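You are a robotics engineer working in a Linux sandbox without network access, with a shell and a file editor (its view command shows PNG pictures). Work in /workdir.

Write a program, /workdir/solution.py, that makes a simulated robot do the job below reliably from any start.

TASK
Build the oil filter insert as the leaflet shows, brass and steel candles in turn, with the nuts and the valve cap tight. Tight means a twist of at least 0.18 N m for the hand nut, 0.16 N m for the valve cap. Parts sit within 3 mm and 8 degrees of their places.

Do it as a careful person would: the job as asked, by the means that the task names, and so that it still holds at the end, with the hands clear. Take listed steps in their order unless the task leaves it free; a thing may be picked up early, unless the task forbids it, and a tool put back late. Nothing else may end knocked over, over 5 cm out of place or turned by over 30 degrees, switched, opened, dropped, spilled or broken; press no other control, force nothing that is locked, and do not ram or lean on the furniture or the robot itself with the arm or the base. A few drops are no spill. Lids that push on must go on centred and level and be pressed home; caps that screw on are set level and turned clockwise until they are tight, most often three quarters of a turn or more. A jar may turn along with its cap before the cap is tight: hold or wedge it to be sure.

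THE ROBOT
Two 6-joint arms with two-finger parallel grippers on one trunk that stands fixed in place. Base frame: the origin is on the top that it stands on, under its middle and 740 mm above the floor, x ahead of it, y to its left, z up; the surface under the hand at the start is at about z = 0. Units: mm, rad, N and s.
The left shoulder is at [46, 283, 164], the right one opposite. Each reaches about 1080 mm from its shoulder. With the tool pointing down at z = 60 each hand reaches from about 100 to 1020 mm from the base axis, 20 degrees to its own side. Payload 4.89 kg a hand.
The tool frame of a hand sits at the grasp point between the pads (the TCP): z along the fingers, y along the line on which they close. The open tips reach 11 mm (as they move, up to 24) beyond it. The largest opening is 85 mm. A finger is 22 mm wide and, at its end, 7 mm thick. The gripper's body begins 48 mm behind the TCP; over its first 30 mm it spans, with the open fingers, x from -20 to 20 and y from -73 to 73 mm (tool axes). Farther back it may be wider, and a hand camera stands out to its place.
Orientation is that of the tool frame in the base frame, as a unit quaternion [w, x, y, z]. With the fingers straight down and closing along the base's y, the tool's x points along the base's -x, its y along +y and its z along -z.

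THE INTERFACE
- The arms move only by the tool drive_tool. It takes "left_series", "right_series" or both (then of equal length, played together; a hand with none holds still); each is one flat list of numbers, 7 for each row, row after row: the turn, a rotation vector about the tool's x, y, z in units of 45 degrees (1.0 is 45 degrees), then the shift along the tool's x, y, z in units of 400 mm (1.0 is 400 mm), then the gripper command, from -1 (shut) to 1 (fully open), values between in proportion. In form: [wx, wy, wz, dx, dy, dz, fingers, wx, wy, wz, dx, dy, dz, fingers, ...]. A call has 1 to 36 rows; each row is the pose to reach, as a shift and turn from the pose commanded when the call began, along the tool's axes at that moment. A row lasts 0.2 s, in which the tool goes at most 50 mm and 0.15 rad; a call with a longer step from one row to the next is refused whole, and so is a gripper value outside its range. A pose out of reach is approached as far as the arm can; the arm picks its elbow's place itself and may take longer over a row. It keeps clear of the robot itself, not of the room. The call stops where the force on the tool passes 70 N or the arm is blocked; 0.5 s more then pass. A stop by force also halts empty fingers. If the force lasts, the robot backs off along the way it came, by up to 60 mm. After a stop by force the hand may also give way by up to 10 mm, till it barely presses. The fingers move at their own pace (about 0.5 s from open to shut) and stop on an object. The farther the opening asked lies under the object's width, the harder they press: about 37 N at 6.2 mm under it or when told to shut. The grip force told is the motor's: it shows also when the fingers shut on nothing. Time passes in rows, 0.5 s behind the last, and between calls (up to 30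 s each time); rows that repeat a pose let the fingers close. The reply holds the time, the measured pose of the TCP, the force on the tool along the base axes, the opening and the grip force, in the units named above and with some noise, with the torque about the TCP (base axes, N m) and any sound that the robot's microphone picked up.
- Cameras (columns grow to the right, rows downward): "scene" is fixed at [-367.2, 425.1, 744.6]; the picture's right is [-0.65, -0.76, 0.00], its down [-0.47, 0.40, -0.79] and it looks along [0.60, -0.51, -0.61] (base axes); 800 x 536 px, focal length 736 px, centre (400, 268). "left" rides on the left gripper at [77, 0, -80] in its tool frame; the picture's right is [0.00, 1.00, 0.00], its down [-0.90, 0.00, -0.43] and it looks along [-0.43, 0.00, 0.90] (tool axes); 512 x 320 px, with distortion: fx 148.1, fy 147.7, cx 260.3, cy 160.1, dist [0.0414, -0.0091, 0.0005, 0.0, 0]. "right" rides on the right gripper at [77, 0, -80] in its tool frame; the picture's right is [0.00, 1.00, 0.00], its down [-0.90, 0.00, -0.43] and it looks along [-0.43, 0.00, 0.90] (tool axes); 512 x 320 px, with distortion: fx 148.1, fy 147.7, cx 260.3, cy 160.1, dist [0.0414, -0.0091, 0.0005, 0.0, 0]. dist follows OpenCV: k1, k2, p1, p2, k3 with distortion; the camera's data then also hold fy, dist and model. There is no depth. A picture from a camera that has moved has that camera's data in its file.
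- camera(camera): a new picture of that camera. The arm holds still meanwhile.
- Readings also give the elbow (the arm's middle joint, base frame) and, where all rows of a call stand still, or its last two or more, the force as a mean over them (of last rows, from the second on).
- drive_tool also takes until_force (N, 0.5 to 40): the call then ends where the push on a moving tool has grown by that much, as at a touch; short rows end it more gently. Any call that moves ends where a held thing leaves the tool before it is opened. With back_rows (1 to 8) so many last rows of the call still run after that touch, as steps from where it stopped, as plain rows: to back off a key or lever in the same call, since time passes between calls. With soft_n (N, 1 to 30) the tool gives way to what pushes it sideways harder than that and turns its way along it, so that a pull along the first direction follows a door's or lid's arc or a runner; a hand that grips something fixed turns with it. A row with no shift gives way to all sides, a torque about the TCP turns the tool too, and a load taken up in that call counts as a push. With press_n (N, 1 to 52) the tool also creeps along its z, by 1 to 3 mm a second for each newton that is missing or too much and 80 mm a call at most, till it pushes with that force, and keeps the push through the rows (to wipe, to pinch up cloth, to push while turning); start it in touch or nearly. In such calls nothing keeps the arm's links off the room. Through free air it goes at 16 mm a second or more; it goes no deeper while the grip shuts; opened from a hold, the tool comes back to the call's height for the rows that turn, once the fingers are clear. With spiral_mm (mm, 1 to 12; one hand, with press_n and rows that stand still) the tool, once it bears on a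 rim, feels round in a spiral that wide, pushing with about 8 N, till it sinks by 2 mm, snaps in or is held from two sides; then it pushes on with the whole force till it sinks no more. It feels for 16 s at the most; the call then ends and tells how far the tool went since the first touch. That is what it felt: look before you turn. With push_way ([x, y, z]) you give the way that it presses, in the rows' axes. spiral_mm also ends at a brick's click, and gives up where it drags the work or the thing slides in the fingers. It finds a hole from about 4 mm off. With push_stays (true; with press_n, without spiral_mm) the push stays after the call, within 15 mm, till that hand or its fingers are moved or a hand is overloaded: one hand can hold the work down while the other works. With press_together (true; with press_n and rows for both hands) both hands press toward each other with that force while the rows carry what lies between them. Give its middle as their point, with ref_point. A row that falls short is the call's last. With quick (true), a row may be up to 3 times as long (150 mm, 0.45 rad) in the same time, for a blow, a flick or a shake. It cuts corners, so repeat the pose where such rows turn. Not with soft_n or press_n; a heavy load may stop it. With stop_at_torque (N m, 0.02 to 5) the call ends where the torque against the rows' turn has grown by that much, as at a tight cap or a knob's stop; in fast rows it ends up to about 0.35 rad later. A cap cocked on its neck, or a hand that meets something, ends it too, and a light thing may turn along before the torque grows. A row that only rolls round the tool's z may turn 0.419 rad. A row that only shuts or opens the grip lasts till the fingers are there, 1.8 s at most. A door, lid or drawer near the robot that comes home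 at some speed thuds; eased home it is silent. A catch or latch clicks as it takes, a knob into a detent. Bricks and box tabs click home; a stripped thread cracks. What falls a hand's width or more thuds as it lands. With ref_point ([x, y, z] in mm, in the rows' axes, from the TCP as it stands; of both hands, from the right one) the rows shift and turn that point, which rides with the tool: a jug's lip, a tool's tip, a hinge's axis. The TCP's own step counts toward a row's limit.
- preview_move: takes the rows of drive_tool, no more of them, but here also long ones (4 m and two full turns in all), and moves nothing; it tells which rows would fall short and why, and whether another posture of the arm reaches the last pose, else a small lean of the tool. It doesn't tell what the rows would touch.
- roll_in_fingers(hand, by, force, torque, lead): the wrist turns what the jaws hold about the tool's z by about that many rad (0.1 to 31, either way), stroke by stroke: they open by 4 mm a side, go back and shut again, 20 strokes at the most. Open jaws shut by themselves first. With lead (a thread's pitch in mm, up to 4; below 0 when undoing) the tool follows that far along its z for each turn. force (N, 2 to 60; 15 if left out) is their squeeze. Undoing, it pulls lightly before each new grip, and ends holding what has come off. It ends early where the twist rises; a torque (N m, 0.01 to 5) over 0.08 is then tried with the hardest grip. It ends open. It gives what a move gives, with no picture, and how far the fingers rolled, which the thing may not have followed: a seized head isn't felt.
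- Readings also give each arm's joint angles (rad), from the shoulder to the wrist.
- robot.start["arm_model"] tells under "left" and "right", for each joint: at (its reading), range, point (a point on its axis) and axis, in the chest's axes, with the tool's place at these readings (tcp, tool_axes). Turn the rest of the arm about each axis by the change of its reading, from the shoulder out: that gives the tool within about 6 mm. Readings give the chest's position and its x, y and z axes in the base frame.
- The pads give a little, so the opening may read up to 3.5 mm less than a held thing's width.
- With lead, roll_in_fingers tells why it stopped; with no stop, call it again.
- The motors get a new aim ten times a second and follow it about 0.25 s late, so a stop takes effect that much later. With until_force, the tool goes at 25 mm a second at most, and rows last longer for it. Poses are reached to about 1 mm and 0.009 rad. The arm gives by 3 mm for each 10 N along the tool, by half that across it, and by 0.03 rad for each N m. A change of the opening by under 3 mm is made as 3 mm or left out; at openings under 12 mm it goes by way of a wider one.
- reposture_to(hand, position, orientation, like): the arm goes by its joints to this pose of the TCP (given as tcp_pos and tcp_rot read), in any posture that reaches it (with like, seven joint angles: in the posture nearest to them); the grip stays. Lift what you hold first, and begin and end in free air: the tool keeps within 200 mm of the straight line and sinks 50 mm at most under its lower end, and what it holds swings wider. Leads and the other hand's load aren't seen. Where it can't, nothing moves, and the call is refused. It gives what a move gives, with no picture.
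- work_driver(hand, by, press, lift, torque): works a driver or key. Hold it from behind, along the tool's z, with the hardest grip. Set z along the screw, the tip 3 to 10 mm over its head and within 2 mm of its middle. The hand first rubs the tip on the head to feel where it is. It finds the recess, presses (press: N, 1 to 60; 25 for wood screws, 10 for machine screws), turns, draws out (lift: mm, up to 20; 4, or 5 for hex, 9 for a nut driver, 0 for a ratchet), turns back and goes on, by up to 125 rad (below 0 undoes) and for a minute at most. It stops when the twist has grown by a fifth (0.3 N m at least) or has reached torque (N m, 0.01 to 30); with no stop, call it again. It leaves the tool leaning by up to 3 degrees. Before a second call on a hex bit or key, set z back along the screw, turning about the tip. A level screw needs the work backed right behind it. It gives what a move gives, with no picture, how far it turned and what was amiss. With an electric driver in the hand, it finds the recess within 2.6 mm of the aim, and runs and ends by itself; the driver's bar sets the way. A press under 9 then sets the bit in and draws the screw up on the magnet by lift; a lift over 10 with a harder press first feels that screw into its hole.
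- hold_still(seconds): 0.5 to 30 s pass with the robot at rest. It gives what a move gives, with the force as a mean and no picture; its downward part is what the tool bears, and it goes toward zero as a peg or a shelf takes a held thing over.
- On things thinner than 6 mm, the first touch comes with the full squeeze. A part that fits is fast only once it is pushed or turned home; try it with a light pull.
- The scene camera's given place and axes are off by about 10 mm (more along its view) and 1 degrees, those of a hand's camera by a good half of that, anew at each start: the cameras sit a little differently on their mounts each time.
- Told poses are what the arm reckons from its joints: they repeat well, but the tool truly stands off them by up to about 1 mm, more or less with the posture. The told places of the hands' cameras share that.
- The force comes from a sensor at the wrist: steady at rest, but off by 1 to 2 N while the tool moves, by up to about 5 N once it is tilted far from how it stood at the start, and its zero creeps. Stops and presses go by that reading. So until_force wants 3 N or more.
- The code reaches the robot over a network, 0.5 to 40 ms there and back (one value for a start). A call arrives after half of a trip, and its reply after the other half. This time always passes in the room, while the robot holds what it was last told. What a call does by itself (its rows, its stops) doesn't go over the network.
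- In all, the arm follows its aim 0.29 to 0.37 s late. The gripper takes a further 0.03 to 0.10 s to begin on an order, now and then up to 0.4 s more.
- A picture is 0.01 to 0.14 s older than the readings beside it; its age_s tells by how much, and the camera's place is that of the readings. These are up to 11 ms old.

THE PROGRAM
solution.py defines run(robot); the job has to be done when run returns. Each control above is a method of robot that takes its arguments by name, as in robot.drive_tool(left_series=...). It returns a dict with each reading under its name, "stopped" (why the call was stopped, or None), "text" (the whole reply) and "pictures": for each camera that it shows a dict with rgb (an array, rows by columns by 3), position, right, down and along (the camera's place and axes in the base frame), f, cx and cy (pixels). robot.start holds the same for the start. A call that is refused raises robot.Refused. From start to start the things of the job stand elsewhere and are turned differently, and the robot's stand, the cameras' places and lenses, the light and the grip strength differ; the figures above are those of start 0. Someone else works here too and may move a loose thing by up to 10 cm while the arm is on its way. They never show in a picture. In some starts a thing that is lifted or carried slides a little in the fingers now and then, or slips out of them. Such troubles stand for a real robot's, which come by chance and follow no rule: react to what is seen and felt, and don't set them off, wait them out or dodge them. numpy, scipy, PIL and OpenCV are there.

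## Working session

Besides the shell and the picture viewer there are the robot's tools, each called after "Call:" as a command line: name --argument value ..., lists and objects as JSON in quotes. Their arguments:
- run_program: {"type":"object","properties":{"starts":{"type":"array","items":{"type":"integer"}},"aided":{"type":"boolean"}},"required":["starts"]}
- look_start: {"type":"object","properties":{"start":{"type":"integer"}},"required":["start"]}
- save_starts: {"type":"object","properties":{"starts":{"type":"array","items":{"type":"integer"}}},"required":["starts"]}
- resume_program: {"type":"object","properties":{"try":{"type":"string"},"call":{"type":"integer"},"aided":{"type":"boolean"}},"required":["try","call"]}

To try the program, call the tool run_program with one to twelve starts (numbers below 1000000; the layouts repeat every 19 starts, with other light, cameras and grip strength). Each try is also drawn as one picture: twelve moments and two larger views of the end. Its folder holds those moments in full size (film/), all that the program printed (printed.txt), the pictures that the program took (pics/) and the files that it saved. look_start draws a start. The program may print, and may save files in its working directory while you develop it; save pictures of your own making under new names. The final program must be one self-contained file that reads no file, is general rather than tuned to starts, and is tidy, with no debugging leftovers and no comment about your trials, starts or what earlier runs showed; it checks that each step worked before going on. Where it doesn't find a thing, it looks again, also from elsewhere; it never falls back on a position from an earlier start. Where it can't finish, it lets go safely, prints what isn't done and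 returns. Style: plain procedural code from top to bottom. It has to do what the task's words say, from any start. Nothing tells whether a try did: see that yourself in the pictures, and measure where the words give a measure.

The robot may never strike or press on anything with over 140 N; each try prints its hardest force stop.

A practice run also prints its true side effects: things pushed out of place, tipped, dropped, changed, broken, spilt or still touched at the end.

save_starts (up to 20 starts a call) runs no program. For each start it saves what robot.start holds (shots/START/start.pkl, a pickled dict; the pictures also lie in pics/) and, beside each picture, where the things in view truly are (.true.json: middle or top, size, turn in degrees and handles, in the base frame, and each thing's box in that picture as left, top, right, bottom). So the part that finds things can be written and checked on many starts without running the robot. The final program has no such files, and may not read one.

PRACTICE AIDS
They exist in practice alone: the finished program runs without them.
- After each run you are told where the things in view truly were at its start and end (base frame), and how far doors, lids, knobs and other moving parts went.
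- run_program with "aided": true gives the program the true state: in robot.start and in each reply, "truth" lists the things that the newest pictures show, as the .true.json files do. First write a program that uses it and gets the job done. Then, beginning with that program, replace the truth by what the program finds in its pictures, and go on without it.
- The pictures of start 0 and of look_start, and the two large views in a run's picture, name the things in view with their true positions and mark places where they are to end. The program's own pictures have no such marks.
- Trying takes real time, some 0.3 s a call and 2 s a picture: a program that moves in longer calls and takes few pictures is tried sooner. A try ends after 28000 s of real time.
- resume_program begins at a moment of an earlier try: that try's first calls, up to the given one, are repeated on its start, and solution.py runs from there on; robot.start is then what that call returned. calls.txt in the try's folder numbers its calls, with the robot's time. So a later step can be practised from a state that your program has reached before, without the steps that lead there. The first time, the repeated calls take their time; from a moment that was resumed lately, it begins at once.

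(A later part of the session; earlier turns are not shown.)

```bash
cd /workdir; cat src/70_pick.py src/90_run.py
```

```text
# ---------------------------------------------------------------- picking up

def grip_width(kind):
    return 29.0 if kind == "plate" else 2 * KINDS[kind]["radius"]


def has_top(kind):
    """Whether a part's two ends differ."""
    return "under" in KINDS[kind] or "candle" in kind


def way_near(part, yaw):
    """Of the two ways along a lying part, the one nearer to this yaw."""
    return yaw + (part["way"] - yaw + 90) % 180 - 90


def grasp_pose(part, yaw, pitch, along=0):
    """The pose at which the shut fingertips are as far down a part as its kind wants, so far along from its middle.

    A part that lies is taken across, at the yaw nearest to the one given.
    """
    shape, lean = KINDS[part["kind"]], abs(np.sin(np.radians(pitch)))
    floor, corner = PLATE * (part["kind"] == "plate") + min(2, shape["height"] - 5), 0
    if part["way"] is None:
        # Leaning pads reach down a low part with their lower corner.
        z = part["rest"] + shape["face"] - shape["grip"] - 3 * part["flipped"]
        corner = np.clip(11 - (z - floor) / lean, 0, 8) if pitch else 0
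        pose = pose_at(part["place"] + along * heading(yaw), max(z, floor + (11 - corner) * lean), yaw, pitch)
    else:
        yaw = way_near(part, yaw)
        place = part["place"] + max(along - 8 * lean, 7.5 - shape["face"] / 2) * heading(yaw)
        pose = pose_at(place, max(shape["radius"] - 6, floor + 11 * lean), yaw, pitch)
    pose[:3] -= pose_axes(pose) @ (-np.sign(pitch) * corner, 0, fingertip(grip_width(part["kind"])))
    return pose


def wrist_reach(hand, pose):
    return np.linalg.norm(pose[:2] - 250 * pose_axes(pose)[:2, 2] - shoulder(hand))


def grasp_yaws(hand, part, pitch):
    """The yaws to choose from. A lying part can be stood up only by a hand that leans toward its top."""
    middle = arm_yaw(hand, part["place"])
    if part["way"] is None:
        return middle + np.arange(-160, 161, 10)
    step = 360 if pitch and has_top(part["kind"]) else 180
    return [yaw for yaw in part["way"] + np.arange(-720, 721, step) if abs(yaw - middle) < 165]


def grasp_manners(part, rank):
    """The hand's lean and its shift from the part's middle: the best ones at rank 0, the last resorts at rank 2."""
    if part["way"] is None and not part["flipped"]:
        return [[(0, 0)], [(0, 7), (0, -7), (-15, 0), (15, 0), (25, 0)], [(-35, 0), (-25, 0), (35, 0), (45, 0)]][rank]
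    shifts = (0, 16, -16, 30, -30) if KINDS[part["kind"]]["face"] > 50 else (0, 7)[:rank]
    return list(product([(), (RAISING,), (0,)][rank], shifts))


def grasp_options(part, rank):
    """Ways to take a part that leave room for the arm and haven't failed twice, each with a score."""
    for hand, (pitch, along), play in product(SIDE, grasp_manners(part, rank), (12, 7)):
        failed = [grasp[0] for place, grasp in job["failed"] if grasp[1] == pitch and np.linalg.norm(place - part["place"]) < 8]
        width = grip_width(part["kind"]) + play
        hull, solids = gripper_points(width), all_solids(hand, part)
        for yaw in grasp_yaws(hand, part, pitch) if len(failed) < 2 else ():
            pose = grasp_pose(part, yaw, pitch, along)
            reach = wrist_reach(hand, pose)
            gap = clearance(hand, pose, hull, solids) if 230 < reach < 860 else -9
            effort = (abs(yaw - aim[hand]["pose"][3]) + abs(yaw - arm_yaw(hand, pose))) / 150 + (hand != job["hand"])
            awkward = 5 * ramp(reach, 290, 230) + 4 * ramp(reach, 650, 860) + 2 * (play < 10) + abs(along) / 8
            awkward += 5 if pitch == RAISING else abs(pitch) / 5 + 2 * (along != 0)
            if gap > -1:
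                again = 8 * any(abs(yaw - other) < 50 for other in failed) + 20 * (hand == job["shunned"])
                yield min(gap, 12) + 0.1 * min(gap, 30) - effort - awkward - again, part, hand, width, (yaw, pitch, along)


def plan_grasp(robot, parts):
    """Choose among these parts the part, hand, opening and grasp with the most room that the arm can reach.

    Leaning and off-centre grasps come in only where no plain one is good enough.
    """
    options, refused = [], []
    for rank, least in enumerate((5, 0, -99)):
        options += [option for part in parts for option in grasp_options(part, rank)]
        for score, part, hand, width, grasp in sorted(options, key=lambda option: -option[0]):
            choice = (id(part), hand, grasp[1])
            if score < least or any(choice == other and abs(grasp[0] - yaw) < 25 for other, yaw in refused):
                continue
            take_turn(robot, hand)
            aim[hand]["width"] = width
            pose = grasp_pose(part, *grasp)
            if reachable(robot, hand, route(hand, pose, max(pose[2], 60))):
                log("grasp", part["kind"], part["place"], part["way"], hand, np.array(grasp), width, "score", score, "refused", len(refused))
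                return part, hand, width, grasp
            refused.append((choice, grasp[0]))
    return None


def approach(robot, part, hand, grasp):
    """Come down round a part in two looks. Gives the views, or None if the part isn't there or the way is blocked."""
    views, over = [], max(solid[4] for solid in part_solids(part)) + 34
    if not move(robot, hand, *route(hand, at_height(grasp_pose(part, *grasp), SAFE + 25))):
        return None
    for least in (0.22, 0.35):
        if views and not move(robot, hand, at_height(grasp_pose(part, *grasp), over), step=6, until_force=8):
            return None
        views.append(look(robot, hand))
        seen, support = max((fit_loose(views[-1:], part, filter_solids() + loose_solids(part), (4, 3, 2, 1.5, 1.2)[first:])
                             for first in (0, 2)), key=lambda found: found[1])
        log(" seen", seen["place"] - part["place"], seen["way"], support)
        if support < least:
            return None
        part.update(seen)
    pose = grasp_pose(part, *grasp)
    move(robot, hand, at_height(pose, over - 5), pose, step=5, until_force=6)
    return views if aim[hand]["pose"][2] < pose[2] + 3 else None


def pick(robot, kind):
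    """Take a part of this kind and lift it a little. True if the working hand then holds it."""
    parts = [part for part in job["loose"] if part["kind"] == kind]
    for part in parts:
        if part["doubt"]:
            inspect(robot, part)
    plan = plan_grasp(robot, parts)
    if plan is None:
        log("NO GRASP", kind)
        job["loose"], job["failed"] = [part for part in job["loose"] if part["kind"] != kind], []
        return False
    part, hand, width, grasp = plan
    if part["way"] is not None and not has_top(kind):
        part["way"] = grasp[0]
    views = approach(robot, part, hand, grasp)
    forget(part)
    if views and abs(set_fingers(robot, hand, 0) - grip_width(kind)) < 2:
        (tool, axes), (foot, own) = tool_pose(hand), part_pose(part)
        foot = axes.T @ (foot - tool) * (1, 0, 1)
        own = axes.T @ (spun(plate_spin(views, part["place"])) if kind == "plate" else own)
        log(" shut", now[hand + "_width"], now[hand + "_finger_force"], foot)
        job["held"] = {"kind": kind, "foot": foot, "axes": own, "taken": (foot, own), "askew": own[2, 2] > -0.99 or grasp[2] != 0}
        move(robot, hand, at_height(aim[hand]["pose"], aim[hand]["pose"][2] + 20), step=10)
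        if holding(hand):
            return True
    log("PICK FAILED", bool(views), now[hand + "_width"])
    job["held"] = None
    job["failed"].append((part["place"], grasp))
    set_fingers(robot, hand, width)
    rise(robot, hand)
    look_again(robot, part["place"])
    return False


def holding(hand):
    return job["held"] is not None and now[hand + "_width"] > grip_width(job["held"]["kind"]) - 4


def plate_spin(views, place):
    """The yaw of one of the stud holes of the plate that lies here; they are the three smallest of its nine."""
    grid = make_grid(place, RIM, 1.0)
    maps = level_maps(views, grid, PLATE)
    small, large = ring_score(maps, STUD_HOLE), ring_score(maps, TIP_HOLE)
    yaws, studs = pattern_yaw(small - large, grid, place, RING, np.array([0, 120, 240]))
    _, holes = pattern_yaw(small + large, grid, place, RING, np.arange(0, 360, 40))
    return yaws[np.argmax(studs + 2 * holes)]


def measure_held(view):
    """See how the part sits in the fingers now. False if it has slid or swung so far that it wants a new grip."""
    held, (tool, axes) = job["held"], view["tool"]
    kind, long = held["kind"], KINDS[held["kind"]]["height"] > 30

    def placed(change):
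        turn = Rotation.from_rotvec(change[3:], degrees=True).as_matrix()
        return pivot + change[:3] + turn @ (held["taken"][0] - pivot), turn @ held["taken"][1]

    def outline(change, view):
        foot, own = placed(change)
        if kind == "plate":
            return plate_outline(tool + axes @ foot, axes @ own)
        return part_outline(kind, tool + axes @ foot, axes @ own, view)

    pivot, spin = np.array([0, 0, fingertip(grip_width(kind)) - 6]), 2 * (kind == "plate")
    change, support = fit([view], outline, np.zeros(6), (0.3, 0.5, 0.6, 0.2, 0.5, spin), (3, 2, 1.5, 1.2, 1.2))
    # A part that is still held has slid by less than the pads overlapped it.
    most = fingertip(grip_width(kind)) - held["taken"][0][2] + KINDS[kind]["face" if kind != "plate" else "height"] - 1
    near, far = [(change, support)], [(change, 0)]
    for slide, swing in product(np.arange(0, most, 3), (0, -7, 7) if long else (0,)):
        found = fit([view], outline, (0, 0, slide, 0, swing, 0), (0.4, 0.5, 2, 1, 4 if long else 0.5, spin), (3, 2, 1.2))
        if found[0][2] < most:
            (far if np.linalg.norm(placed(found[0])[0] - placed(change)[0]) > 2.5 else near).append(found)
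    (other, better), support = max(far, key=lambda found: found[1]), max(found[1] for found in near)
    slid = better > support + 0.15
    held["foot"], held["axes"] = placed(other if slid else change)
    log("  held", kind, change, support, "SLID" if slid else "other", other, better)
    return not slid and support > 0.25

# ---------------------------------------------------------------- the job

def begin(robot):
    now.update(robot.start)
    for hand in SIDE:
        aim[hand] = {"width": 85.2}
        adopt_readings(hand)
    for hand in sorted(SIDE, key=lambda hand: aim[hand]["pose"][1] * SIDE[hand]):
        park(robot, hand)
    return survey(robot)


def build(robot):
    """Take the leaflet's steps in their order. Gives what went wrong, or None."""
    for kind, degrees in STEPS[len(job["built"]):]:
        checkpoint()
        if not fit_part(robot, kind, degrees):
            return "a %s could not be fitted" % kind
        # Each nut draws the plate down a little and so eases the others.
        if (kind, degrees) == ("nut", 240) and not all([retighten(robot, "nut", nut) for nut in (0, 120, 240)]):
            return "a nut could not be tightened"
    return None


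def finish(robot, trouble):
    """Put down what is still held, take the hands away and tell how the job stands."""
    if job["held"] is not None and not set_down(robot, job["hand"]):
        release(robot, job["hand"])
    if job["hand"]:
        park(robot, job["hand"])
    if trouble:
        print("Not done: %s. Not in place: %s." % (trouble, ", ".join(kind for kind, _ in STEPS[len(job["built"]):]) or "nothing"))
    else:
        print("The filter insert is built; its nuts and cap are tight.")


def run(robot):
    try:
        trouble = build(robot) if begin(robot) else "the filter base was not found"
    except robot.Refused as refusal:
        log("CRASH", refusal)
        trouble = "a move was refused (%s)" % refusal
    finish(robot, trouble)
```

```bash
cd /workdir; cat src/80_place.py; cat dev/tail.py dev/inject.py dev/dl.sh dev/sum.sh dev/rv.py
```

```text
# ---------------------------------------------------------------- putting in place

def carrying_pose(place, z, yaw, way=None, flipped=False):
    """The tool's pose at about this yaw that rests the held part at this place and height, upright unless told otherwise."""
    held = job["held"]
    foot, own = part_pose(loose_part(held["kind"], place, z, way, flipped))
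    axes = Rotation.align_vectors([own[:, 2]], [upright(yaw) @ held["axes"][:, 2]])[0].as_matrix() @ upright(yaw)
    return pose_of(foot - axes @ held["foot"], axes, yaw)


def foot_height(hand):
    return held_pose(tool_pose(hand))[0][2]


def lowered(hand, z):
    """The pose straight under the present one at which the held part's foot is at this height."""
    return raised(aim[hand]["pose"], tool_pose(hand)[0][2] - aim[hand]["pose"][2] + z - foot_height(hand))


def release(robot, hand):
    set_fingers(robot, hand, grip_width(job["held"]["kind"]) + 8)
    job["held"] = None
    rise(robot, hand)


def resting_options(hand):
    """Ways to put the held part on a free spot of the table: the part as it would rest, and the poses that it takes.

    A part that is held across the fingers can only be laid down, so that the hand can then lean in and stand it up.
    """
    kind, (across, _, down) = job["held"]["kind"], job["held"]["axes"][:, 2]
    spots, others = make_grid((320, 0), (140, 400), 20).reshape(-1, 2), np.array(all_solids(hand))
    room = (np.linalg.norm(spots[:, None] - others[:, :2], axis=2) - others[:, 2]).min(1) - KINDS[kind]["radius"]
    score = np.minimum(room, 70) - abs(np.linalg.norm(spots - shoulder(hand), axis=1) - 400) / 6
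    score -= np.linalg.norm(spots - aim[hand]["pose"][:2], axis=1) / 40
    for index in [index for index in np.argsort(-score) if room[index] > 25][:60]:
        spot = spots[index]
        for yaw in sorted(arm_yaw(hand, spot) + np.arange(-150, 151, 30), key=lambda yaw: abs(yaw - aim[hand]["pose"][3])):
            if abs(down) > 0.65:
                yield loose_part(kind, spot, 0.0, None, down > 0), [carrying_pose(spot, 0, yaw, None, down > 0)]
            elif room[index] > KINDS[kind]["height"] / 2 + 10:
                part = loose_part(kind, spot, 0.0, yaw + 180 * (across > 0))
                for raising in grasp_yaws(hand, part, RAISING):
                    yield part, [carrying_pose(spot, 0, yaw, part["way"]), grasp_pose(part, raising, RAISING)]


def set_down(robot, hand):
    """Put the held part on the table where it is easy to take again. True if it is there.

    If no such spot can be reached, the part is lowered where it is till it touches, and let go.
    """
    hull, solids = gripper_points(grip_width(job["held"]["kind"]) + 12), all_solids(hand)
    roomy = ((part, poses) for part, poses in resting_options(hand)
             if all(270 < wrist_reach(hand, pose) < 800 and clearance(hand, pose, hull, solids) > 8 for pose in poses))
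    for part, poses in islice(roomy, 60):
        if all(reachable(robot, hand, route(hand, pose)) for pose in poses):
            if move(robot, hand, *route(hand, raised(poses[0], 30))):
                move(robot, hand, raised(poses[0], -15), step=2, until_force=4)
            log("set down", part, poses[0], held_pose(tool_pose(hand))[0], holding(hand))
            if not holding(hand) or aim[hand]["pose"][2] > poses[0][2] + 25:
                return False
            job["loose"].append(part)
            release(robot, hand)
            return True
    log("NO SPOT")
    move(robot, hand, lowered(hand, -3), step=4, until_force=4)
    release(robot, hand)
    return False


def plate_yaw(near):
    """The tool's yaw, nearest to the one given, at which the held plate's stud holes are over the studs."""
    hole = upright(0) @ job["held"]["axes"][:, 0]
    return near + (job["base"][2] - np.degrees(np.arctan2(hole[1], hole[0])) - near + 60) % 120 - 60


def plan_placing(robot, hand, kind, degrees):
    """The yaw with the most room for the hand at the part's seat; for a thread, one that leaves a long first turn."""
    place, shape, options = built_place(kind, degrees), KINDS[kind], []
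    depth = shape.get("deep", shape["seat"])
    hull = gripper_points(grip_width(kind) + 8)
    solids = [solid for solid in all_solids(hand) if np.hypot(*(solid[:2] - place)) > 1]
    middle = arm_yaw(hand, place)
    yaws = middle + np.arange(-150, 151, 10)
    if kind == "plate":
        yaws = [yaw for yaw in plate_yaw(0) + np.arange(-480, 481, 120) if abs(yaw - middle) < 150]
    for yaw in yaws:
        gap = clearance(hand, carrying_pose(place, depth, yaw), hull, solids)
        facing = heading(yaw) @ (job["base"][:2] - place) / RING
        short = 9 * ("pitch" in shape and yaw < middle + 55)
        options.append((min(gap, 7) + 1.5 * facing - abs(yaw - aim[hand]["pose"][3]) / 200 - short, gap, yaw))
    for _, gap, yaw in sorted(options, reverse=True):
        if gap > -2 and reachable(robot, hand, route(hand, carrying_pose(place, depth, yaw))):
            log("place", kind, degrees, round(yaw), "gap", round(gap, 1))
            return yaw
    return None


def bring_over(robot, hand, kind, degrees):
    """Carry the held part to just over its seat and line it up by sight. True if it got there."""
    mouth = KINDS[kind]["mouth"]
    for _ in range(2):
        yaw = plan_placing(robot, hand, kind, degrees)
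        if yaw is None:
            log("NO PLACING")
            job["shunned"] = hand
            return False
        # The plate would hide the base, so it stops short of it for the look.
        aside = 105 * heading(yaw) * (kind == "plate")
        if not move(robot, hand, *route(hand, carrying_pose(built_place(kind, degrees) + aside, SAFE + 8, yaw))):
            return False
        view = look(robot, hand)
        if not measure_held(view):
            return False
        if refit_filter(view):
            break
        if not (find_filter(robot, hand) and holding(hand)):
            return False
    else:
        return False
    if kind == "plate":
        yaw = plate_yaw(yaw)
        if not move(robot, hand, carrying_pose(built_place(kind, degrees), SAFE + 8, yaw)):
            return False
    if mouth < 100:
        if not move(robot, hand, carrying_pose(built_place(kind, degrees), mouth + 24, yaw), step=25):
            return False
        view = look(robot, hand)
        if not (measure_held(view) and refit_filter(view)):
            return False
    return move(robot, hand, carrying_pose(built_place(kind, degrees), mouth + 4, yaw), step=6, until_force=8)


def insert(robot, hand, kind):
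    """Push the held part down into its seat, feeling for the way in if it catches. True if it went all the way."""
    shape = KINDS[kind]
    depth = shape.get("deep", shape["seat"])
    log("  off", held_pose(tool_pose(hand))[0])
    move(robot, hand, lowered(hand, max(depth - 2, shape["mouth"] - 16)), step=1.5, until_force=12)
    log("  first", held_pose(tool_pose(hand))[0], now[hand + "_wrist_force"])
    if holding(hand) and foot_height(hand) > max(depth + 2.5, shape["mouth"] - 12):
        now.update(robot.drive_tool(**rows_for(hand, [aim[hand]["pose"]] * 3), press_n=8, spiral_mm=4))
        adopt_readings(hand)
        log("  SPIRAL", now["stopped"], held_pose(tool_pose(hand))[0], now[hand + "_wrist_force"], now["clock"])
    if holding(hand) and foot_height(hand) > depth + 1.5:
        move(robot, hand, lowered(hand, depth - 2), step=4, until_force=10)
        log("  second", held_pose(tool_pose(hand))[0], now[hand + "_wrist_force"])
    # A washer that catches on its stud slides on by itself once it is let go.
    return holding(hand) and foot_height(hand) < depth + (13 if kind == "washer" else 2.5)


# ---------------------------------------------------------------- screwing on

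def twist(hand):
    """How far the wrist's last joint is turned clockwise from the middle of its range, in rad."""
    return -SIDE[hand] * now[hand + "_joint angles"][6]


def roll(robot, hand, angle, step, sink, **options):
    """Turn the hand clockwise about its own axis, in steps of at most so many rad, while it sinks by so many mm.

    Gives the angle that it turned and whether the twist stopped it.
    """
    count, start = int(np.clip(np.ceil(max(abs(angle) / step, abs(sink) / 0.5)), 1, 36)), twist(hand)
    rows = [[0, 0, share * angle / (np.pi / 4), 0, 0, share * np.clip(sink, -18, 18) / 400, aim[hand]["width"] / 42.6 - 1]
            for share in np.arange(1, count + 1) / count]
    now.update(robot.drive_tool(**{hand + "_series": np.ravel(rows).tolist()}, **options))
    adopt_readings(hand)
    log("   roll %.2f" % angle, "twist %.2f" % twist(hand), tool_pose(hand)[0], now[hand + "_wrist_force"], now[hand + "_moment"][2], now[hand + "_width"], now[hand + "_finger_force"], now["stopped"])
    return twist(hand) - start, "torque" in (now["stopped"] or "")


def seated_pose(kind, degrees, yaw):
    """The pose at which the fingers hold a part that is home."""
    return grasp_pose(loose_part(kind, built_place(kind, degrees), KINDS[kind]["seat"]), yaw, 0)


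def regrip(robot, hand, kind, degrees, start):
    """Let go of a nut or the cap, turn the wrist back to this twist and grip again. True if the fingers found it."""
    set_fingers(robot, hand, grip_width(kind) + 10)
    roll(robot, hand, start - twist(hand), 0.41, aim[hand]["pose"][2] - seated_pose(kind, degrees, 0)[2] - 1.5)
    return abs(set_fingers(robot, hand, 0) - grip_width(kind)) < 2


def tighten(robot, hand, kind):
    """Turn in small steps till the wrist has twice held well over the twist that counts as tight. True if it is tight.

    A weak grip slips round before that; the most that it has held then has to do.
    """
    twists = [0.0, 0.0]
    while len(twists) < 22 and sorted(twists)[-2] < KINDS[kind]["tight"] + 0.09:
        roll(robot, hand, 0.08, 0.04, 0)
        twists.append(now[hand + "_moment"][2])
    log("  tighten", np.array(twists), now[hand + "_finger_force"])
    return sorted(twists)[-2] > KINDS[kind]["tight"] + 0.02


def run_down(robot, hand, kind, degrees, to_go):
    """Run a nut or the cap down its thread stroke by stroke, by about so many rad, and tighten it. True if it is tight.

    Where it jams more than a turn too soon, it is backed off by a stroke and tried again.
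    """
    lead = KINDS[kind]["pitch"] * 5.8 / (2 * np.pi)
    for _ in range(14):
        if not regrip(robot, hand, kind, degrees, -2.9):
            return False
        turned, stopped = roll(robot, hand, 5.8, 0.41, lead, stop_at_torque=0.15)
        to_go -= turned
        if stopped and to_go > 2 * np.pi:
            log("JAMMED", to_go)
            if regrip(robot, hand, kind, degrees, 2.9):
                to_go = min(to_go - roll(robot, hand, -5.8, 0.41, -lead, stop_at_torque=0.5)[0], 2 * np.pi * KINDS[kind]["turns"])
        elif stopped and regrip(robot, hand, kind, degrees, min(twist(hand) - 0.3, 1.0)) and tighten(robot, hand, kind):
            return True
    return False


def screw_on(robot, hand, kind, degrees):
    """Start a nut or the cap on its thread under a light push and run it down. True if it is tight."""
    turned = roll(robot, hand, 2.9 - twist(hand), 0.3, 0, press_n=6, stop_at_torque=0.15)[0]
    return run_down(robot, hand, kind, degrees, 2 * np.pi * KINDS[kind]["turns"] - turned)


def retighten(robot, kind, degrees):
    """Come down on a nut or the cap that is already on and tighten it once more. True if it is tight."""
    for _ in range(4):
        hand, place = job["hand"], built_place(kind, degrees)
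        yaw = arm_yaw(hand, place) + 60
        aim[hand]["width"] = grip_width(kind) + 12
        way = route(hand, at_height(seated_pose(kind, degrees, yaw), SAFE + 30))
        if not (reachable(robot, hand, way) and move(robot, hand, *way)):
            take_turn(robot, OTHER[hand])
        elif not refit_filter(look(robot, hand)):
            find_filter(robot, hand)
        else:
            tight = (move(robot, hand, seated_pose(kind, degrees, yaw), step=5, until_force=8)
                     and abs(set_fingers(robot, hand, 0) - grip_width(kind)) < 2
                     and (tighten(robot, hand, kind) or run_down(robot, hand, kind, degrees, 0)))
            set_fingers(robot, hand, grip_width(kind) + 10)
            rise(robot, hand)
            if tight:
                return True
    return False


# ---------------------------------------------------------------- one part from the table to its place

def fetch(robot, kind):
    """Get a part of this kind into the fingers, upright and straight from above. True if the working hand then holds it."""
    for _ in range(3):
        if job["held"] is None:
            if not any(part["kind"] == kind for part in job["loose"]):
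                search_table(robot)
            if not pick(robot, kind):
                return False
        if not job["held"]["askew"]:
            return True
        if not set_down(robot, job["hand"]):
            return False
    return False


def seen_at(view, kind, degrees, height):
    """How well the view shows this part at its place in the filter, with its foot at this height."""
    spot = np.r_[built_place(kind, degrees), height]
    support = fit([view], lambda at, view: part_outline(kind, at, np.eye(3), view), spot, (2, 2, 0.5), (2, 1.5, 1.2), screens())[1]
    log("  seated", kind, spot, support)
    return support


def is_home(robot, view, kind, degrees, inserted):
    """Find out where the part has gone, from a view with the fingers empty. True if it is in its place."""
    shape, place = KINDS[kind], view["tool"][0][:2]
    if np.linalg.norm(place - built_place(kind, degrees)) < 10:
        if inserted or "pitch" not in shape:
            # The poppet sinks out of sight in the plate's neck.
            if kind == "poppet" and inserted or seen_at(view, kind, degrees, shape["seat"]) > (0.35 if inserted else 0.55):
                return True
            inserted = inserted or kind == "poppet"
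        elif seen_at(view, kind, degrees, shape["deep"]) > 0.45:
            job["loose"].append(loose_part(kind, built_place(kind, degrees), shape["deep"]))
            return False
    log("DROPPED" if not inserted else "UNSEATED")
    look_again(robot, place)
    return inserted and kind in missing()


def fit_part(robot, kind, degrees):
    """Fetch a part and put it in its place, trying again where that fails. True if it is home."""
    threaded = "pitch" in KINDS[kind]
    for _ in range(10):
        inserted = fetch(robot, kind) and bring_over(robot, job["hand"], kind, degrees) and insert(robot, job["hand"], kind)
        hand = job["hand"]
        tight = inserted and threaded and screw_on(robot, hand, kind, degrees)
        if not inserted and holding(hand):
            log("PLACE FAILED", now[hand + "_width"], tool_pose(hand)[0])
            rise(robot, hand)
            set_down(robot, hand)
        if inserted or job["held"] and not holding(hand):
            release(robot, hand)
            view = look(robot, hand)
            if is_home(robot, view, kind, degrees, inserted):
                job["built"].append((kind, degrees))
                job["shunned"] = None
                refit_filter(view)
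                return not threaded or tight or retighten(robot, kind, degrees)
    return False


# ======== development only
import pickle, time, os, traceback
np.set_printoptions(precision=2, suppress=True, linewidth=200)
DEV = {"calls": 0, "t0": time.time(), "file": None}
def log(*a):
    if a[0] == "   roll 0.08": return
    if DEV["file"] is None: DEV["file"] = open("log.txt", "w")
    print("[%d]" % DEV["calls"], *[("%.2f" % x if isinstance(x, (float, np.floating)) else x) for x in a], file=DEV["file"], flush=True)
def checkpoint(tag=None):
    name = "cp%s.pkl" % (tag or len(job["built"]))
    pickle.dump((DEV["calls"], {k: v for k, v in now.items() if k != "pictures"}, aim, (camera_gaps, camera_casts), job, calibration), open(name, "wb"))
    log("== checkpoint", name, "clock", now.get("clock"), "real %.0f" % (time.time() - DEV["t0"]))
class Counted:
    def __init__(s, r): s.r = r; s.start = r.start; s.Refused = r.Refused
    def __getattr__(s, n):
        def f(**k):
            DEV["calls"] += 1
            r = getattr(s.r, n)(**k)
            if n == "preview_move" and "fall short" in r["text"]: log("  preview:", r["text"][:230].replace("\n", " "))
            if n == "camera": DEV["raw"] = r["pictures"][k["camera"]]["rgb"]
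            extra = {a: b for a, b in r.items() if not a.startswith(("left_", "right_", "chest", "right ", "left ")) and a not in ("stopped", "text", "clock", "pictures")}
            extra = {a: b for a, b in extra.items() if a not in ("truth", "taken", "every row is in reach", "head pan, tilt") and not a.startswith(("row","stopped in"))}
            if extra: log("EXTRA", extra)
            return r
        return f
_look = look
def look(robot, hand):
    v = _look(robot, hand)
    pickle.dump(({**{k: x for k, x in v.items() if k not in ("tone", "free", "rgb")}, "raw": DEV["raw"]}, DEV["calls"], job, calibration), open("v%04d.pkl" % DEV["calls"], "wb"))
    return v
def restore(path):
    c, n, a, m, j, cal = pickle.load(open(path, "rb"))
    DEV["calls"] = c; now.update(n); aim.update(a); camera_gaps.update(m[0]); camera_casts.update(m[1]); job.update(j); calibration.update(cal)
    for p in job["loose"]: p.setdefault("way", None); p.setdefault("flipped", False); p.setdefault("doubt", False)
_run = run
def run(robot):
    try: _run(Counted(robot))
    except Exception: log("CRASH", traceback.format_exc()); raise
    log("end clock", now.get("clock"), "real %.0f" % (time.time() - DEV["t0"]))
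    checkpoint("end")
def resumed(robot, path):
    robot = Counted(robot); restore(path)
    try: finish(robot, build(robot))
    except Exception: log("CRASH", traceback.format_exc()); raise
    checkpoint("end")
INJ = {"rng": None, "seen": set(), "n": None}
def truth_now(robot, kind):
    key = {"brass candle": "brass", "steel candle": "steel"}.get(kind, kind)
    tr = robot.camera(camera="scene").get("truth") or []
    return [(t["name"][:9], t["centre"], t["tilt"]) for t in tr if key in t["name"] and t["tilt"] > 5 or t["tilt"] > 5]
_bring_over, _move = bring_over, move
def bring_over(robot, hand, kind, degrees):
    if INJ["rng"] is None: INJ["rng"] = np.random.default_rng(int(abs(job["base"][0]) * 1000) + SEED)
    if (kind, degrees) not in INJ["seen"]:
        INJ["seen"].add((kind, degrees))
        if INJ["rng"].random() < PROB.get(kind, 0.3): INJ["n"] = int(INJ["rng"].integers(1, 8))
    return _bring_over(robot, hand, kind, degrees)
def move(robot, hand, *waypoints, **k):
    if INJ["n"] and job["held"] and not k:
        n, INJ["n"] = INJ["n"], None
        poses = between(aim[hand]["pose"], waypoints, 42, 7.5)[:n + 2]
        rows = np.array(rows_for(hand, poses)[hand + "_series"]).reshape(-1, 7)
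        rows[min(n, len(rows) - 1):, 6] = (grip_width(job["held"]["kind"]) + 25) / 42.6 - 1
        now.update(robot.drive_tool(**{hand + "_series": rows.ravel().tolist()})); adopt_readings(hand)
        set_fingers(robot, hand, 0)
        log("INJECT", job["held"]["kind"], n, tool_pose(hand)[0], truth_now(robot, job["held"]["kind"]))
        return False
    return _move(robot, hand, *waypoints, **k)
SEED = 0
PROB = {"magnet": 0.5, "plate": 0.5, "poppet": 0.4, "spring": 0.4, "cap": 0.4, "washer": 0.25, "nut": 0.25}
#!/bin/bash
W=${W:-150} /workdir/dev/lg.sh "$@" | grep -vE "preview|no room|EXTRA|  shut|stop (left|right)" | sed -e "s/'kind': //; s/'place': array//; s/'rest': 0.0, //; s/np.float64//g; s/np.False_/False/; s/np.True_/True/; s/'doubt': [A-Za-z]*//; s/\(\.[0-9][0-9]\)[0-9]*/\1/g"
#!/bin/bash
# dev/sum.sh RUN : trouble lines of all starts of a run
for d in /workdir/runs/$1_start*; do b=$(basename $d); echo "--- $b: $(grep -c 'checkpoint cp[0-9]' $d/log.txt) steps, $(tail -2 $d/log.txt | head -1 | cut -c1-60)"; /workdir/dev/lg.sh $b | grep -E "FAILED|NO PLACING|GONE|FILTER|CRASH|DROPPED|SLID|FALLEN|UNSEATED|missing \{'|EXTRA \{'(s|h)" | sed -e 's/^\(\[[0-9]*\] found\).*missing/\1 ... missing/' | cut -c1-${W:-130} | head -${N:-8}; done
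import sys,pickle,glob,re,os; sys.path.insert(0,'/workdir')
import numpy as np, cv2, solution as S
from PIL import Image
np.set_printoptions(precision=2,suppress=True,linewidth=170)
up=lambda a,k:cv2.resize(np.ascontiguousarray(a),None,fx=k,fy=k,interpolation=cv2.INTER_CUBIC)
LAST={}
def load(run,n,state=True):
    """view number n (call number) of a run; also restores job/calibration as they were when it was taken"""
    d=glob.glob(f'/workdir/runs/{run}*')[0]
    v,c,job,cal=pickle.load(open(f'{d}/v{n:04d}.pkl','rb'))
    if 'raw' not in v:
        ns=sorted(int(os.path.basename(p)[1:5]) for p in glob.glob(d+'/v*.pkl'))
        ps=[p for p in sorted(glob.glob(d+'/pics/*.png')) if not os.path.basename(p).startswith('000_')]
        v['raw']=np.array(Image.open(ps[ns.index(n)]).convert('RGB'))
    rgb=v['raw'].astype(np.float32)
    if state: S.job.update(job); S.calibration.update(cal)
    for p in S.job['loose']: p.setdefault('rest',S.KINDS[p['kind']]['rest']); p.setdefault('way',None); p.setdefault('flipped',False); p.setdefault('doubt',False)
    if LAST.get('run')!=run:
        LAST['run']=run
        for h in S.SIDE: S.camera_casts[h].clear()
        for p in sorted(glob.glob(d+'/v*.pkl'))[:19]:
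            w=pickle.load(open(p,'rb'))[0]
            if 'raw' in w: S.mask_gripper(w,(320,512)); S.develop(w,w['raw'].astype(np.float32))
    S.mask_gripper(v,(320,512)); S.develop(v,rgb)
    return v
def crop(v,box,k,lines=(),gamma=0.7):
    x0,y0,x1,y1=box
    im=up((255*(v['raw'][y0:y1,x0:x1]/255.)**gamma).astype(np.uint8),k)
    for pts,col in lines:
        for p in S.project(v,pts[:,:3]):
            if np.isfinite(p).all(): cv2.circle(im,(int(round((p[0]-x0+.5)*k-.5)),int(round((p[1]-y0+.5)*k-.5))),1,col,-1)
    return im
def save(ims,name='/tmp/o.png',cols=99):
    rows=[np.hstack(ims[i:i+cols]+[np.zeros_like(ims[0])]*(0 if len(ims)<=cols else max(0,i+cols-len(ims)))) for i in range(0,len(ims),cols)]
    Image.fromarray(np.vstack(rows)).save(name)
```

```bash
cd /workdir; cat dev/lg.sh; echo; echo "=== 17"; dev/dl.sh 029_start17 600 | tail -70
```

```text
#!/bin/bash
# dev/lg.sh RUN [from-call] : compact log
sed -e 's/stopped in row \([0-9]*\) (\(left\|right\) hand): /r\1 /; s/; the commanded pose[^[]*/ /; s/the force on the tool changed by as much as was asked/TOUCH/; s/it sank and bears again, or is held from two sides/SANK/; s/  */ /g' $(ls -d /workdir/runs/$1 /workdir/runs/$1_* 2>/dev/null | head -1)/log.txt | grep -vE "EXTRA \{'(truth|stops so far|taken|every row|head pan|row|stopped in)" | awk -v n=${2:-0} -v m=${3:-99999} '{k=substr($1,2)+0} k>=n && k<=m' | cut -c1-${W:-200}

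=== 17
[695] roll 5.80 twist 2.19 [287.8 -75.1 137.2] [0.8, 1.0, -0.9] -0.28 25.20 39.60 r15 the torque grew by the amount asked 
[697] roll -1.15 twist 1.00 [287.5 -75.3 138. ] [-0.3, -0.4, -0.8] -0.03 36.40 0.10 None
[702] tighten [0. 0. 0.09 0.16 0.32 0.37] 39.90
[706] seated nut [286.95 -75.73 110. ] 0.66
[706] filter [-0.32 -0.19 -0.23] 0.72
[706] == checkpoint cp15.pkl clock 1122.30 real 1292
[707] grasp nut [242.31 12.07] None left [-78.6 0. 0. ] 38.00 score 14.49 refused 0
[709] seen [0.08 0.21] None 0.88
[711] seen [ 0.43 -0.27] None 0.59
[713] shut 25.90 40.20 [ 0.33 -0. 26.4 ]
[715] place nut 120 53 gap 12.30
[718] INJECT nut 5 [250.5 -18.7 184.3] [('hand nut', [246.0, -1.0, 13.0], 90)]
[720] DROPPED
[732] stock: missing {'nut': 1}
[735] grasp nut [139.2 231.57] None right [151.38 -15. 0. ] 38.00 score 10.39 refused 1
[737] seen [0.54 0.57] None 0.74
[739] seen [-1.01 0.31] None 0.76
[741] shut 25.60 40.00 [ 8.25 0. 26.78]
[745] set down {'nut', ([180., -40.]), 'way': None, 'flipped': False, } [180.1 -39.01 28. 82.98 -1
[760] attitude nut [0.67 0.67] [195.18 0.3 14.15 0.24 186.44 0.24]
[760] inspected {'nut', ([180.41, -40.14]), 'way': None, 'flipped': False, }
[761] grasp nut [180.41 -40.14] None right [-57.08 0. 0. ] 38.00 score 14.10 refused 0
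[763] seen [ 0.36 -0.04] None 0.86
[765] seen [-0.04 -0.34] None 0.56
[767] shut 25.20 39.60 [-0.51 0. 26.8 ]
[769] place nut 120 84 gap 12.90
[771] held nut [-0.03 0.09 0.26 0. 0.22 0. ] 0.58 other [-0.03 0.09 0.26 0. 0.22 0. ] 0
[771] filter [-0.43 0.58 0.18] 0.53
[772] off [ 284.84 -171.92 130.75]
[773] first [ 284.11 -171.58 117.65] [-1.0, 0.6, 0.3]
[774] roll 3.95 twist 2.90 [ 284.1 -172.2 144. ] [-1.8, 0.2, 5.6] 0.04 25.20 40.00 None
[776] roll -5.80 twist -2.90 [ 284.3 -172.3 137.1] [0.0, 0.7, 0.0] 0.02 36.40 0.00 None
[778] roll 5.80 twist 2.90 [ 283.9 -172.4 135.7] [-0.6, 1.1, 2.9] 0.03 25.20 39.60 None
[780] roll -5.80 twist -2.90 [ 284.1 -172.3 137.7] [-0.7, 0.5, -0.2] 0.01 36.00 0.20 None
[782] roll 5.80 twist 2.90 [ 284.2 -172.4 136.6] [-0.1, 0.8, -0.2] 0.03 25.20 39.70 None
[784] roll -5.80 twist -2.90 [ 284.5 -171.8 137.6] [-0.2, 1.1, -0.4] 0.01 36.00 0.10 None
[786] roll 5.80 twist 2.90 [ 284.3 -172.1 136.6] [0.2, 0.3, -0.1] 0.03 25.60 39.50 None
[788] roll -5.80 twist -2.90 [ 284.3 -172. 137.8] [-0.5, 0.8, -0.3] 0.00 36.00 0.10 None
[790] roll 5.80 twist 2.90 [ 284.4 -172.4 136.6] [-0.2, 0.5, 0.1] 0.03 25.60 40.40 None
[792] roll -5.80 twist -2.90 [ 284.4 -172.2 138. ] [-0.3, 0.3, -0.2] 0.00 36.40 0.00 None
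[794] roll 5.80 twist 2.90 [ 284.2 -172.3 137.6] [0.6, 0.2, 0.2] 0.03 25.60 39.90 None
[796] roll -5.80 twist -2.90 [ 284.3 -171.9 138. ] [0.0, 0.7, 0.0] 0.00 35.50 0.10 None
[798] roll 5.80 twist 2.07 [ 284.1 -172.1 137.1] [-0.2, 0.8, 1.1] -0.09 25.20 39.90 r15 the torque grew by the amount asked 
[800] roll -1.04 twist 1.00 [ 284.1 -172. 138.1] [-0.2, 0.3, -0.1] 0.00 36.40 0.10 None
[805] tighten [0. 0. 0.11 0.26 0.32 0.4 ] 39.60
[809] seated nut [ 284.83 -172.3 110. ] 0.68
[809] filter [ 0.11 -0.02 -0.33] 0.67
[809] == checkpoint cp16.pkl clock 1304.40 real 1564
[852] stock: missing {'nut': 1}
[852] NO GRASP nut
[895] stock: missing {'nut': 1}
[895] NO GRASP nut
[938] stock: missing {'nut': 1}
[938] NO GRASP nut
[981] stock: missing {'nut': 1}
[981] NO GRASP nut
[1024] stock: missing {'nut': 1}
[1024] NO GRASP nut
[1067] stock: missing {'nut': 1}
[1067] NO GRASP nut
[1110] stock: missing {'nut': 1}
[1110] NO GRASP nut
[1153] stock: missing {'nut': 1}
[1153] NO GRASP nut
[1196] stock: missing {'nut': 1}
[1196] NO GRASP nut
[1239] stock: missing {'nut': 1}
[1239] NO GRASP nut
[1240] end clock 1751.30 real 1917
[1240] == checkpoint cpend.pkl clock 1751.30 real 1917
```

```bash
cd /workdir; echo "=== 7"; dev/dl.sh 029_start7 630 1700 | cut -c1-130 | awk 'NR<=60'; dev/dl.sh 029_start7 630 1700 | wc -l
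```

```text
=== 7
[631] grasp nut [534.16 229.48] None left [-6.8 0. 0. ] 38.00 score 13.95 refused 0
[633] seen [-0.19 -0.12] None 0.90
[635] seen [0.34 0.03] None 0.85
[637] shut 25.50 19.70 [ 0.05 -0. 27.1 ]
[639] place nut 0 19 gap 15.10
[641] held nut [-0.08 -0.05 -0.14 0.01 0.02 0. ] 0.55 other [-0.08 -0.05 -0.14 0.01 0.02 0. ] 0
[641] filter [-0.73 -0.56 0.15] 0.82
[642] off [309.48 22.77 131.44]
[643] first [309.11 23.57 118.14] [-2.8, 4.9, 6.5]
[644] roll 3.94 twist 2.89 [308.7 23.6 144.1] [-3.2, 5.1, 6.0] 0.00 25.20 20.30 None
[646] roll -5.80 twist -2.90 [309.5 22.8 135.7] [0.1, 0.3, 0.6] -0.01 36.40 0.00 None
[648] roll 5.80 twist 2.90 [309.5 23.1 134.7] [2.8, 1.8, 0.1] 0.00 24.80 19.80 None
[650] roll -5.80 twist -2.90 [310. 22.9 138.7] [-0.2, 0.9, 0.4] -0.01 36.00 0.00 None
[652] roll 5.80 twist 2.90 [309.7 23. 137.5] [3.3, 2.3, 0.4] 0.00 25.20 19.20 None
[654] roll -5.80 twist -2.90 [309.8 22.8 137.9] [0.1, 1.5, 0.3] -0.01 36.40 0.10 None
[656] roll 5.80 twist 2.90 [309.5 23.1 136.8] [2.2, 2.6, 0.3] 0.02 25.20 19.10 None
[658] roll -5.80 twist -2.90 [309.5 23.1 137.6] [0.4, 0.7, 0.7] -0.02 36.40 0.10 None
[660] roll 5.80 twist 2.89 [309.2 23.2 136.1] [0.5, 1.3, 0.2] -0.04 25.20 20.10 None
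[662] roll -5.79 twist -2.89 [309.6 23.3 138.9] [0.3, 0.4, -0.1] -0.02 36.40 0.10 None
[664] roll 5.80 twist 2.90 [309.4 23.2 137.6] [-0.1, 0.2, 0.6] 0.01 25.20 19.00 None
[666] roll -5.80 twist -2.90 [309.6 23.3 137.9] [0.8, 1.0, -0.1] -0.02 36.40 0.00 None
[668] roll 5.80 twist 2.19 [309.2 23.6 137.1] [-0.5, 1.2, 0.4] -0.02 25.20 19.20 r15 the torque grew by the amount asked 
[670] roll -1.17 twist 0.99 [309.2 23.6 138.1] [0.0, 0.1, 1.1] -0.02 35.70 0.10 None
[691] tighten [ 0. 0. 0.03 0.17 0.18 0.14 0.11 0.07 0.03 0.09 0.2 0.19 0.15 0.09 0.07 -0.01 0.15 0.19 0.16 0.09 0.09 0.05] 20.00
[693] roll -5.49 twist -2.90 [309.7 23.4 138.2] [-0.1, 1.4, -0.7] -0.02 36.00 0.00 None
[695] roll 5.80 twist -2.83 [309.1 23. 138.4] [0.5, 0.7, 0.1] -0.14 25.90 19.70 r2 the torque grew by the amount asked 
[697] roll -0.30 twist -3.06 [311.1 24.3 138.2] [-0.1, 0.2, 0.1] -0.02 36.40 0.00 None
[718] tighten [ 0. 0. 0.21 0.17 0.12 0.1 0.04 0.01 0.14 0.23 0.15 0.12 0.06 0.03 0.05 0.14 0.17 0.16 0.08 0.06 -0.01 0.12] 19.60
[722] seated nut [308.91 22.81 110. ] 0.53
[722] filter [ 0.15 0.42 -0.19] 0.82
[722] == checkpoint cp15.pkl clock 1085.20 real 1406
[723] grasp nut [329.93 232.69] None left [-20.88 0. 0. ] 38.00 score 14.51 refused 0
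[725] seen [ 0.21 -0.15] None 0.90
[727] seen [-0.21 0.23] None 0.83
[729] shut 25.50 19.80 [ 0.73 -0. 27.3 ]
[731] place nut 120 40 gap 13.20
[733] held nut [-0.17 0.16 -0.42 0. 0.04 0. ] 0.52 other [-0.17 0.16 -0.42 0. 0.04 0. ] 0
[733] filter [-0.47 -0.15 -0.92] 0.72
[734] off [298.6 -72.24 130.72]
[735] first [299.05 -72.82 117.82] [-0.1, 1.4, 5.4]
[736] roll 4.47 twist 2.90 [299.5 -72.7 143.7] [0.0, 1.7, 3.0] 0.02 25.20 19.70 None
[738] roll -5.80 twist -2.90 [299.3 -72.1 136.4] [0.2, 0.7, -0.1] -0.01 36.40 0.00 None
[740] roll 5.80 twist 2.90 [299.1 -72.5 135.3] [0.2, 1.5, -0.4] 0.02 25.20 20.50 None
[742] roll -5.80 twist -2.91 [299.3 -72.2 137.9] [1.1, 0.0, 0.1] -0.02 36.40 0.00 None
[744] roll 5.80 twist 2.90 [299.4 -72.4 136.8] [0.4, -0.1, 0.1] 0.00 25.20 19.70 None
[746] roll -5.80 twist -2.91 [299.4 -72.6 138.1] [0.6, 0.1, 0.3] -0.03 36.40 0.10 None
[748] roll 5.80 twist 2.90 [299.5 -72.8 136.5] [0.0, 0.6, -0.3] 0.01 25.20 19.60 None
[750] roll -5.80 twist -2.90 [299.3 -72.7 138.7] [-0.1, 0.5, 0.0] -0.02 36.40 0.10 None
[752] roll 5.80 twist 2.90 [299.3 -72.7 137.6] [0.0, 0.2, -0.3] 0.01 25.20 19.70 None
[754] roll -5.80 twist -2.90 [299.3 -72.5 137.6] [-0.4, 0.9, -0.6] -0.01 36.40 0.00 None
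[756] roll 5.80 twist 2.89 [299.2 -72.5 136.5] [-0.1, 0.7, 0.0] 0.01 25.20 20.10 None
[758] roll -5.79 twist -2.90 [299.3 -72.5 137.7] [-0.5, 0.5, -0.3] -0.01 36.40 0.00 None
[760] roll 5.80 twist 1.78 [299.4 -72.6 137.1] [-0.2, 0.7, 0.4] -0.26 25.20 19.70 r14 the torque grew by the amount asked 
[762] roll -0.76 twist 1.00 [299.4 -72.7 138. ] [-0.1, 0.3, -0.2] -0.01 35.70 0.00 None
[783] tighten [0. 0. 0.08 0.04 0.05 0.2 0.15 0.15 0.12 0.06 0.04 0.09 0.23 0.19 0.11 0.09 0.06 0.01 0.13 0.12 0.15 0.13] 19.70
[787] seated nut [298.24 -72.82 110. ] 0.61
[787] filter [0.22 0.17 0.86] 0.70
[787] == checkpoint cp16.pkl clock 1195.90 real 1705
[790] grasp nut [178.49 270.03] None right [159.31 0. 0. ] 38.00 score 11.38 refused 0
[792] seen [1.11 1.31] None 0.64
206
```

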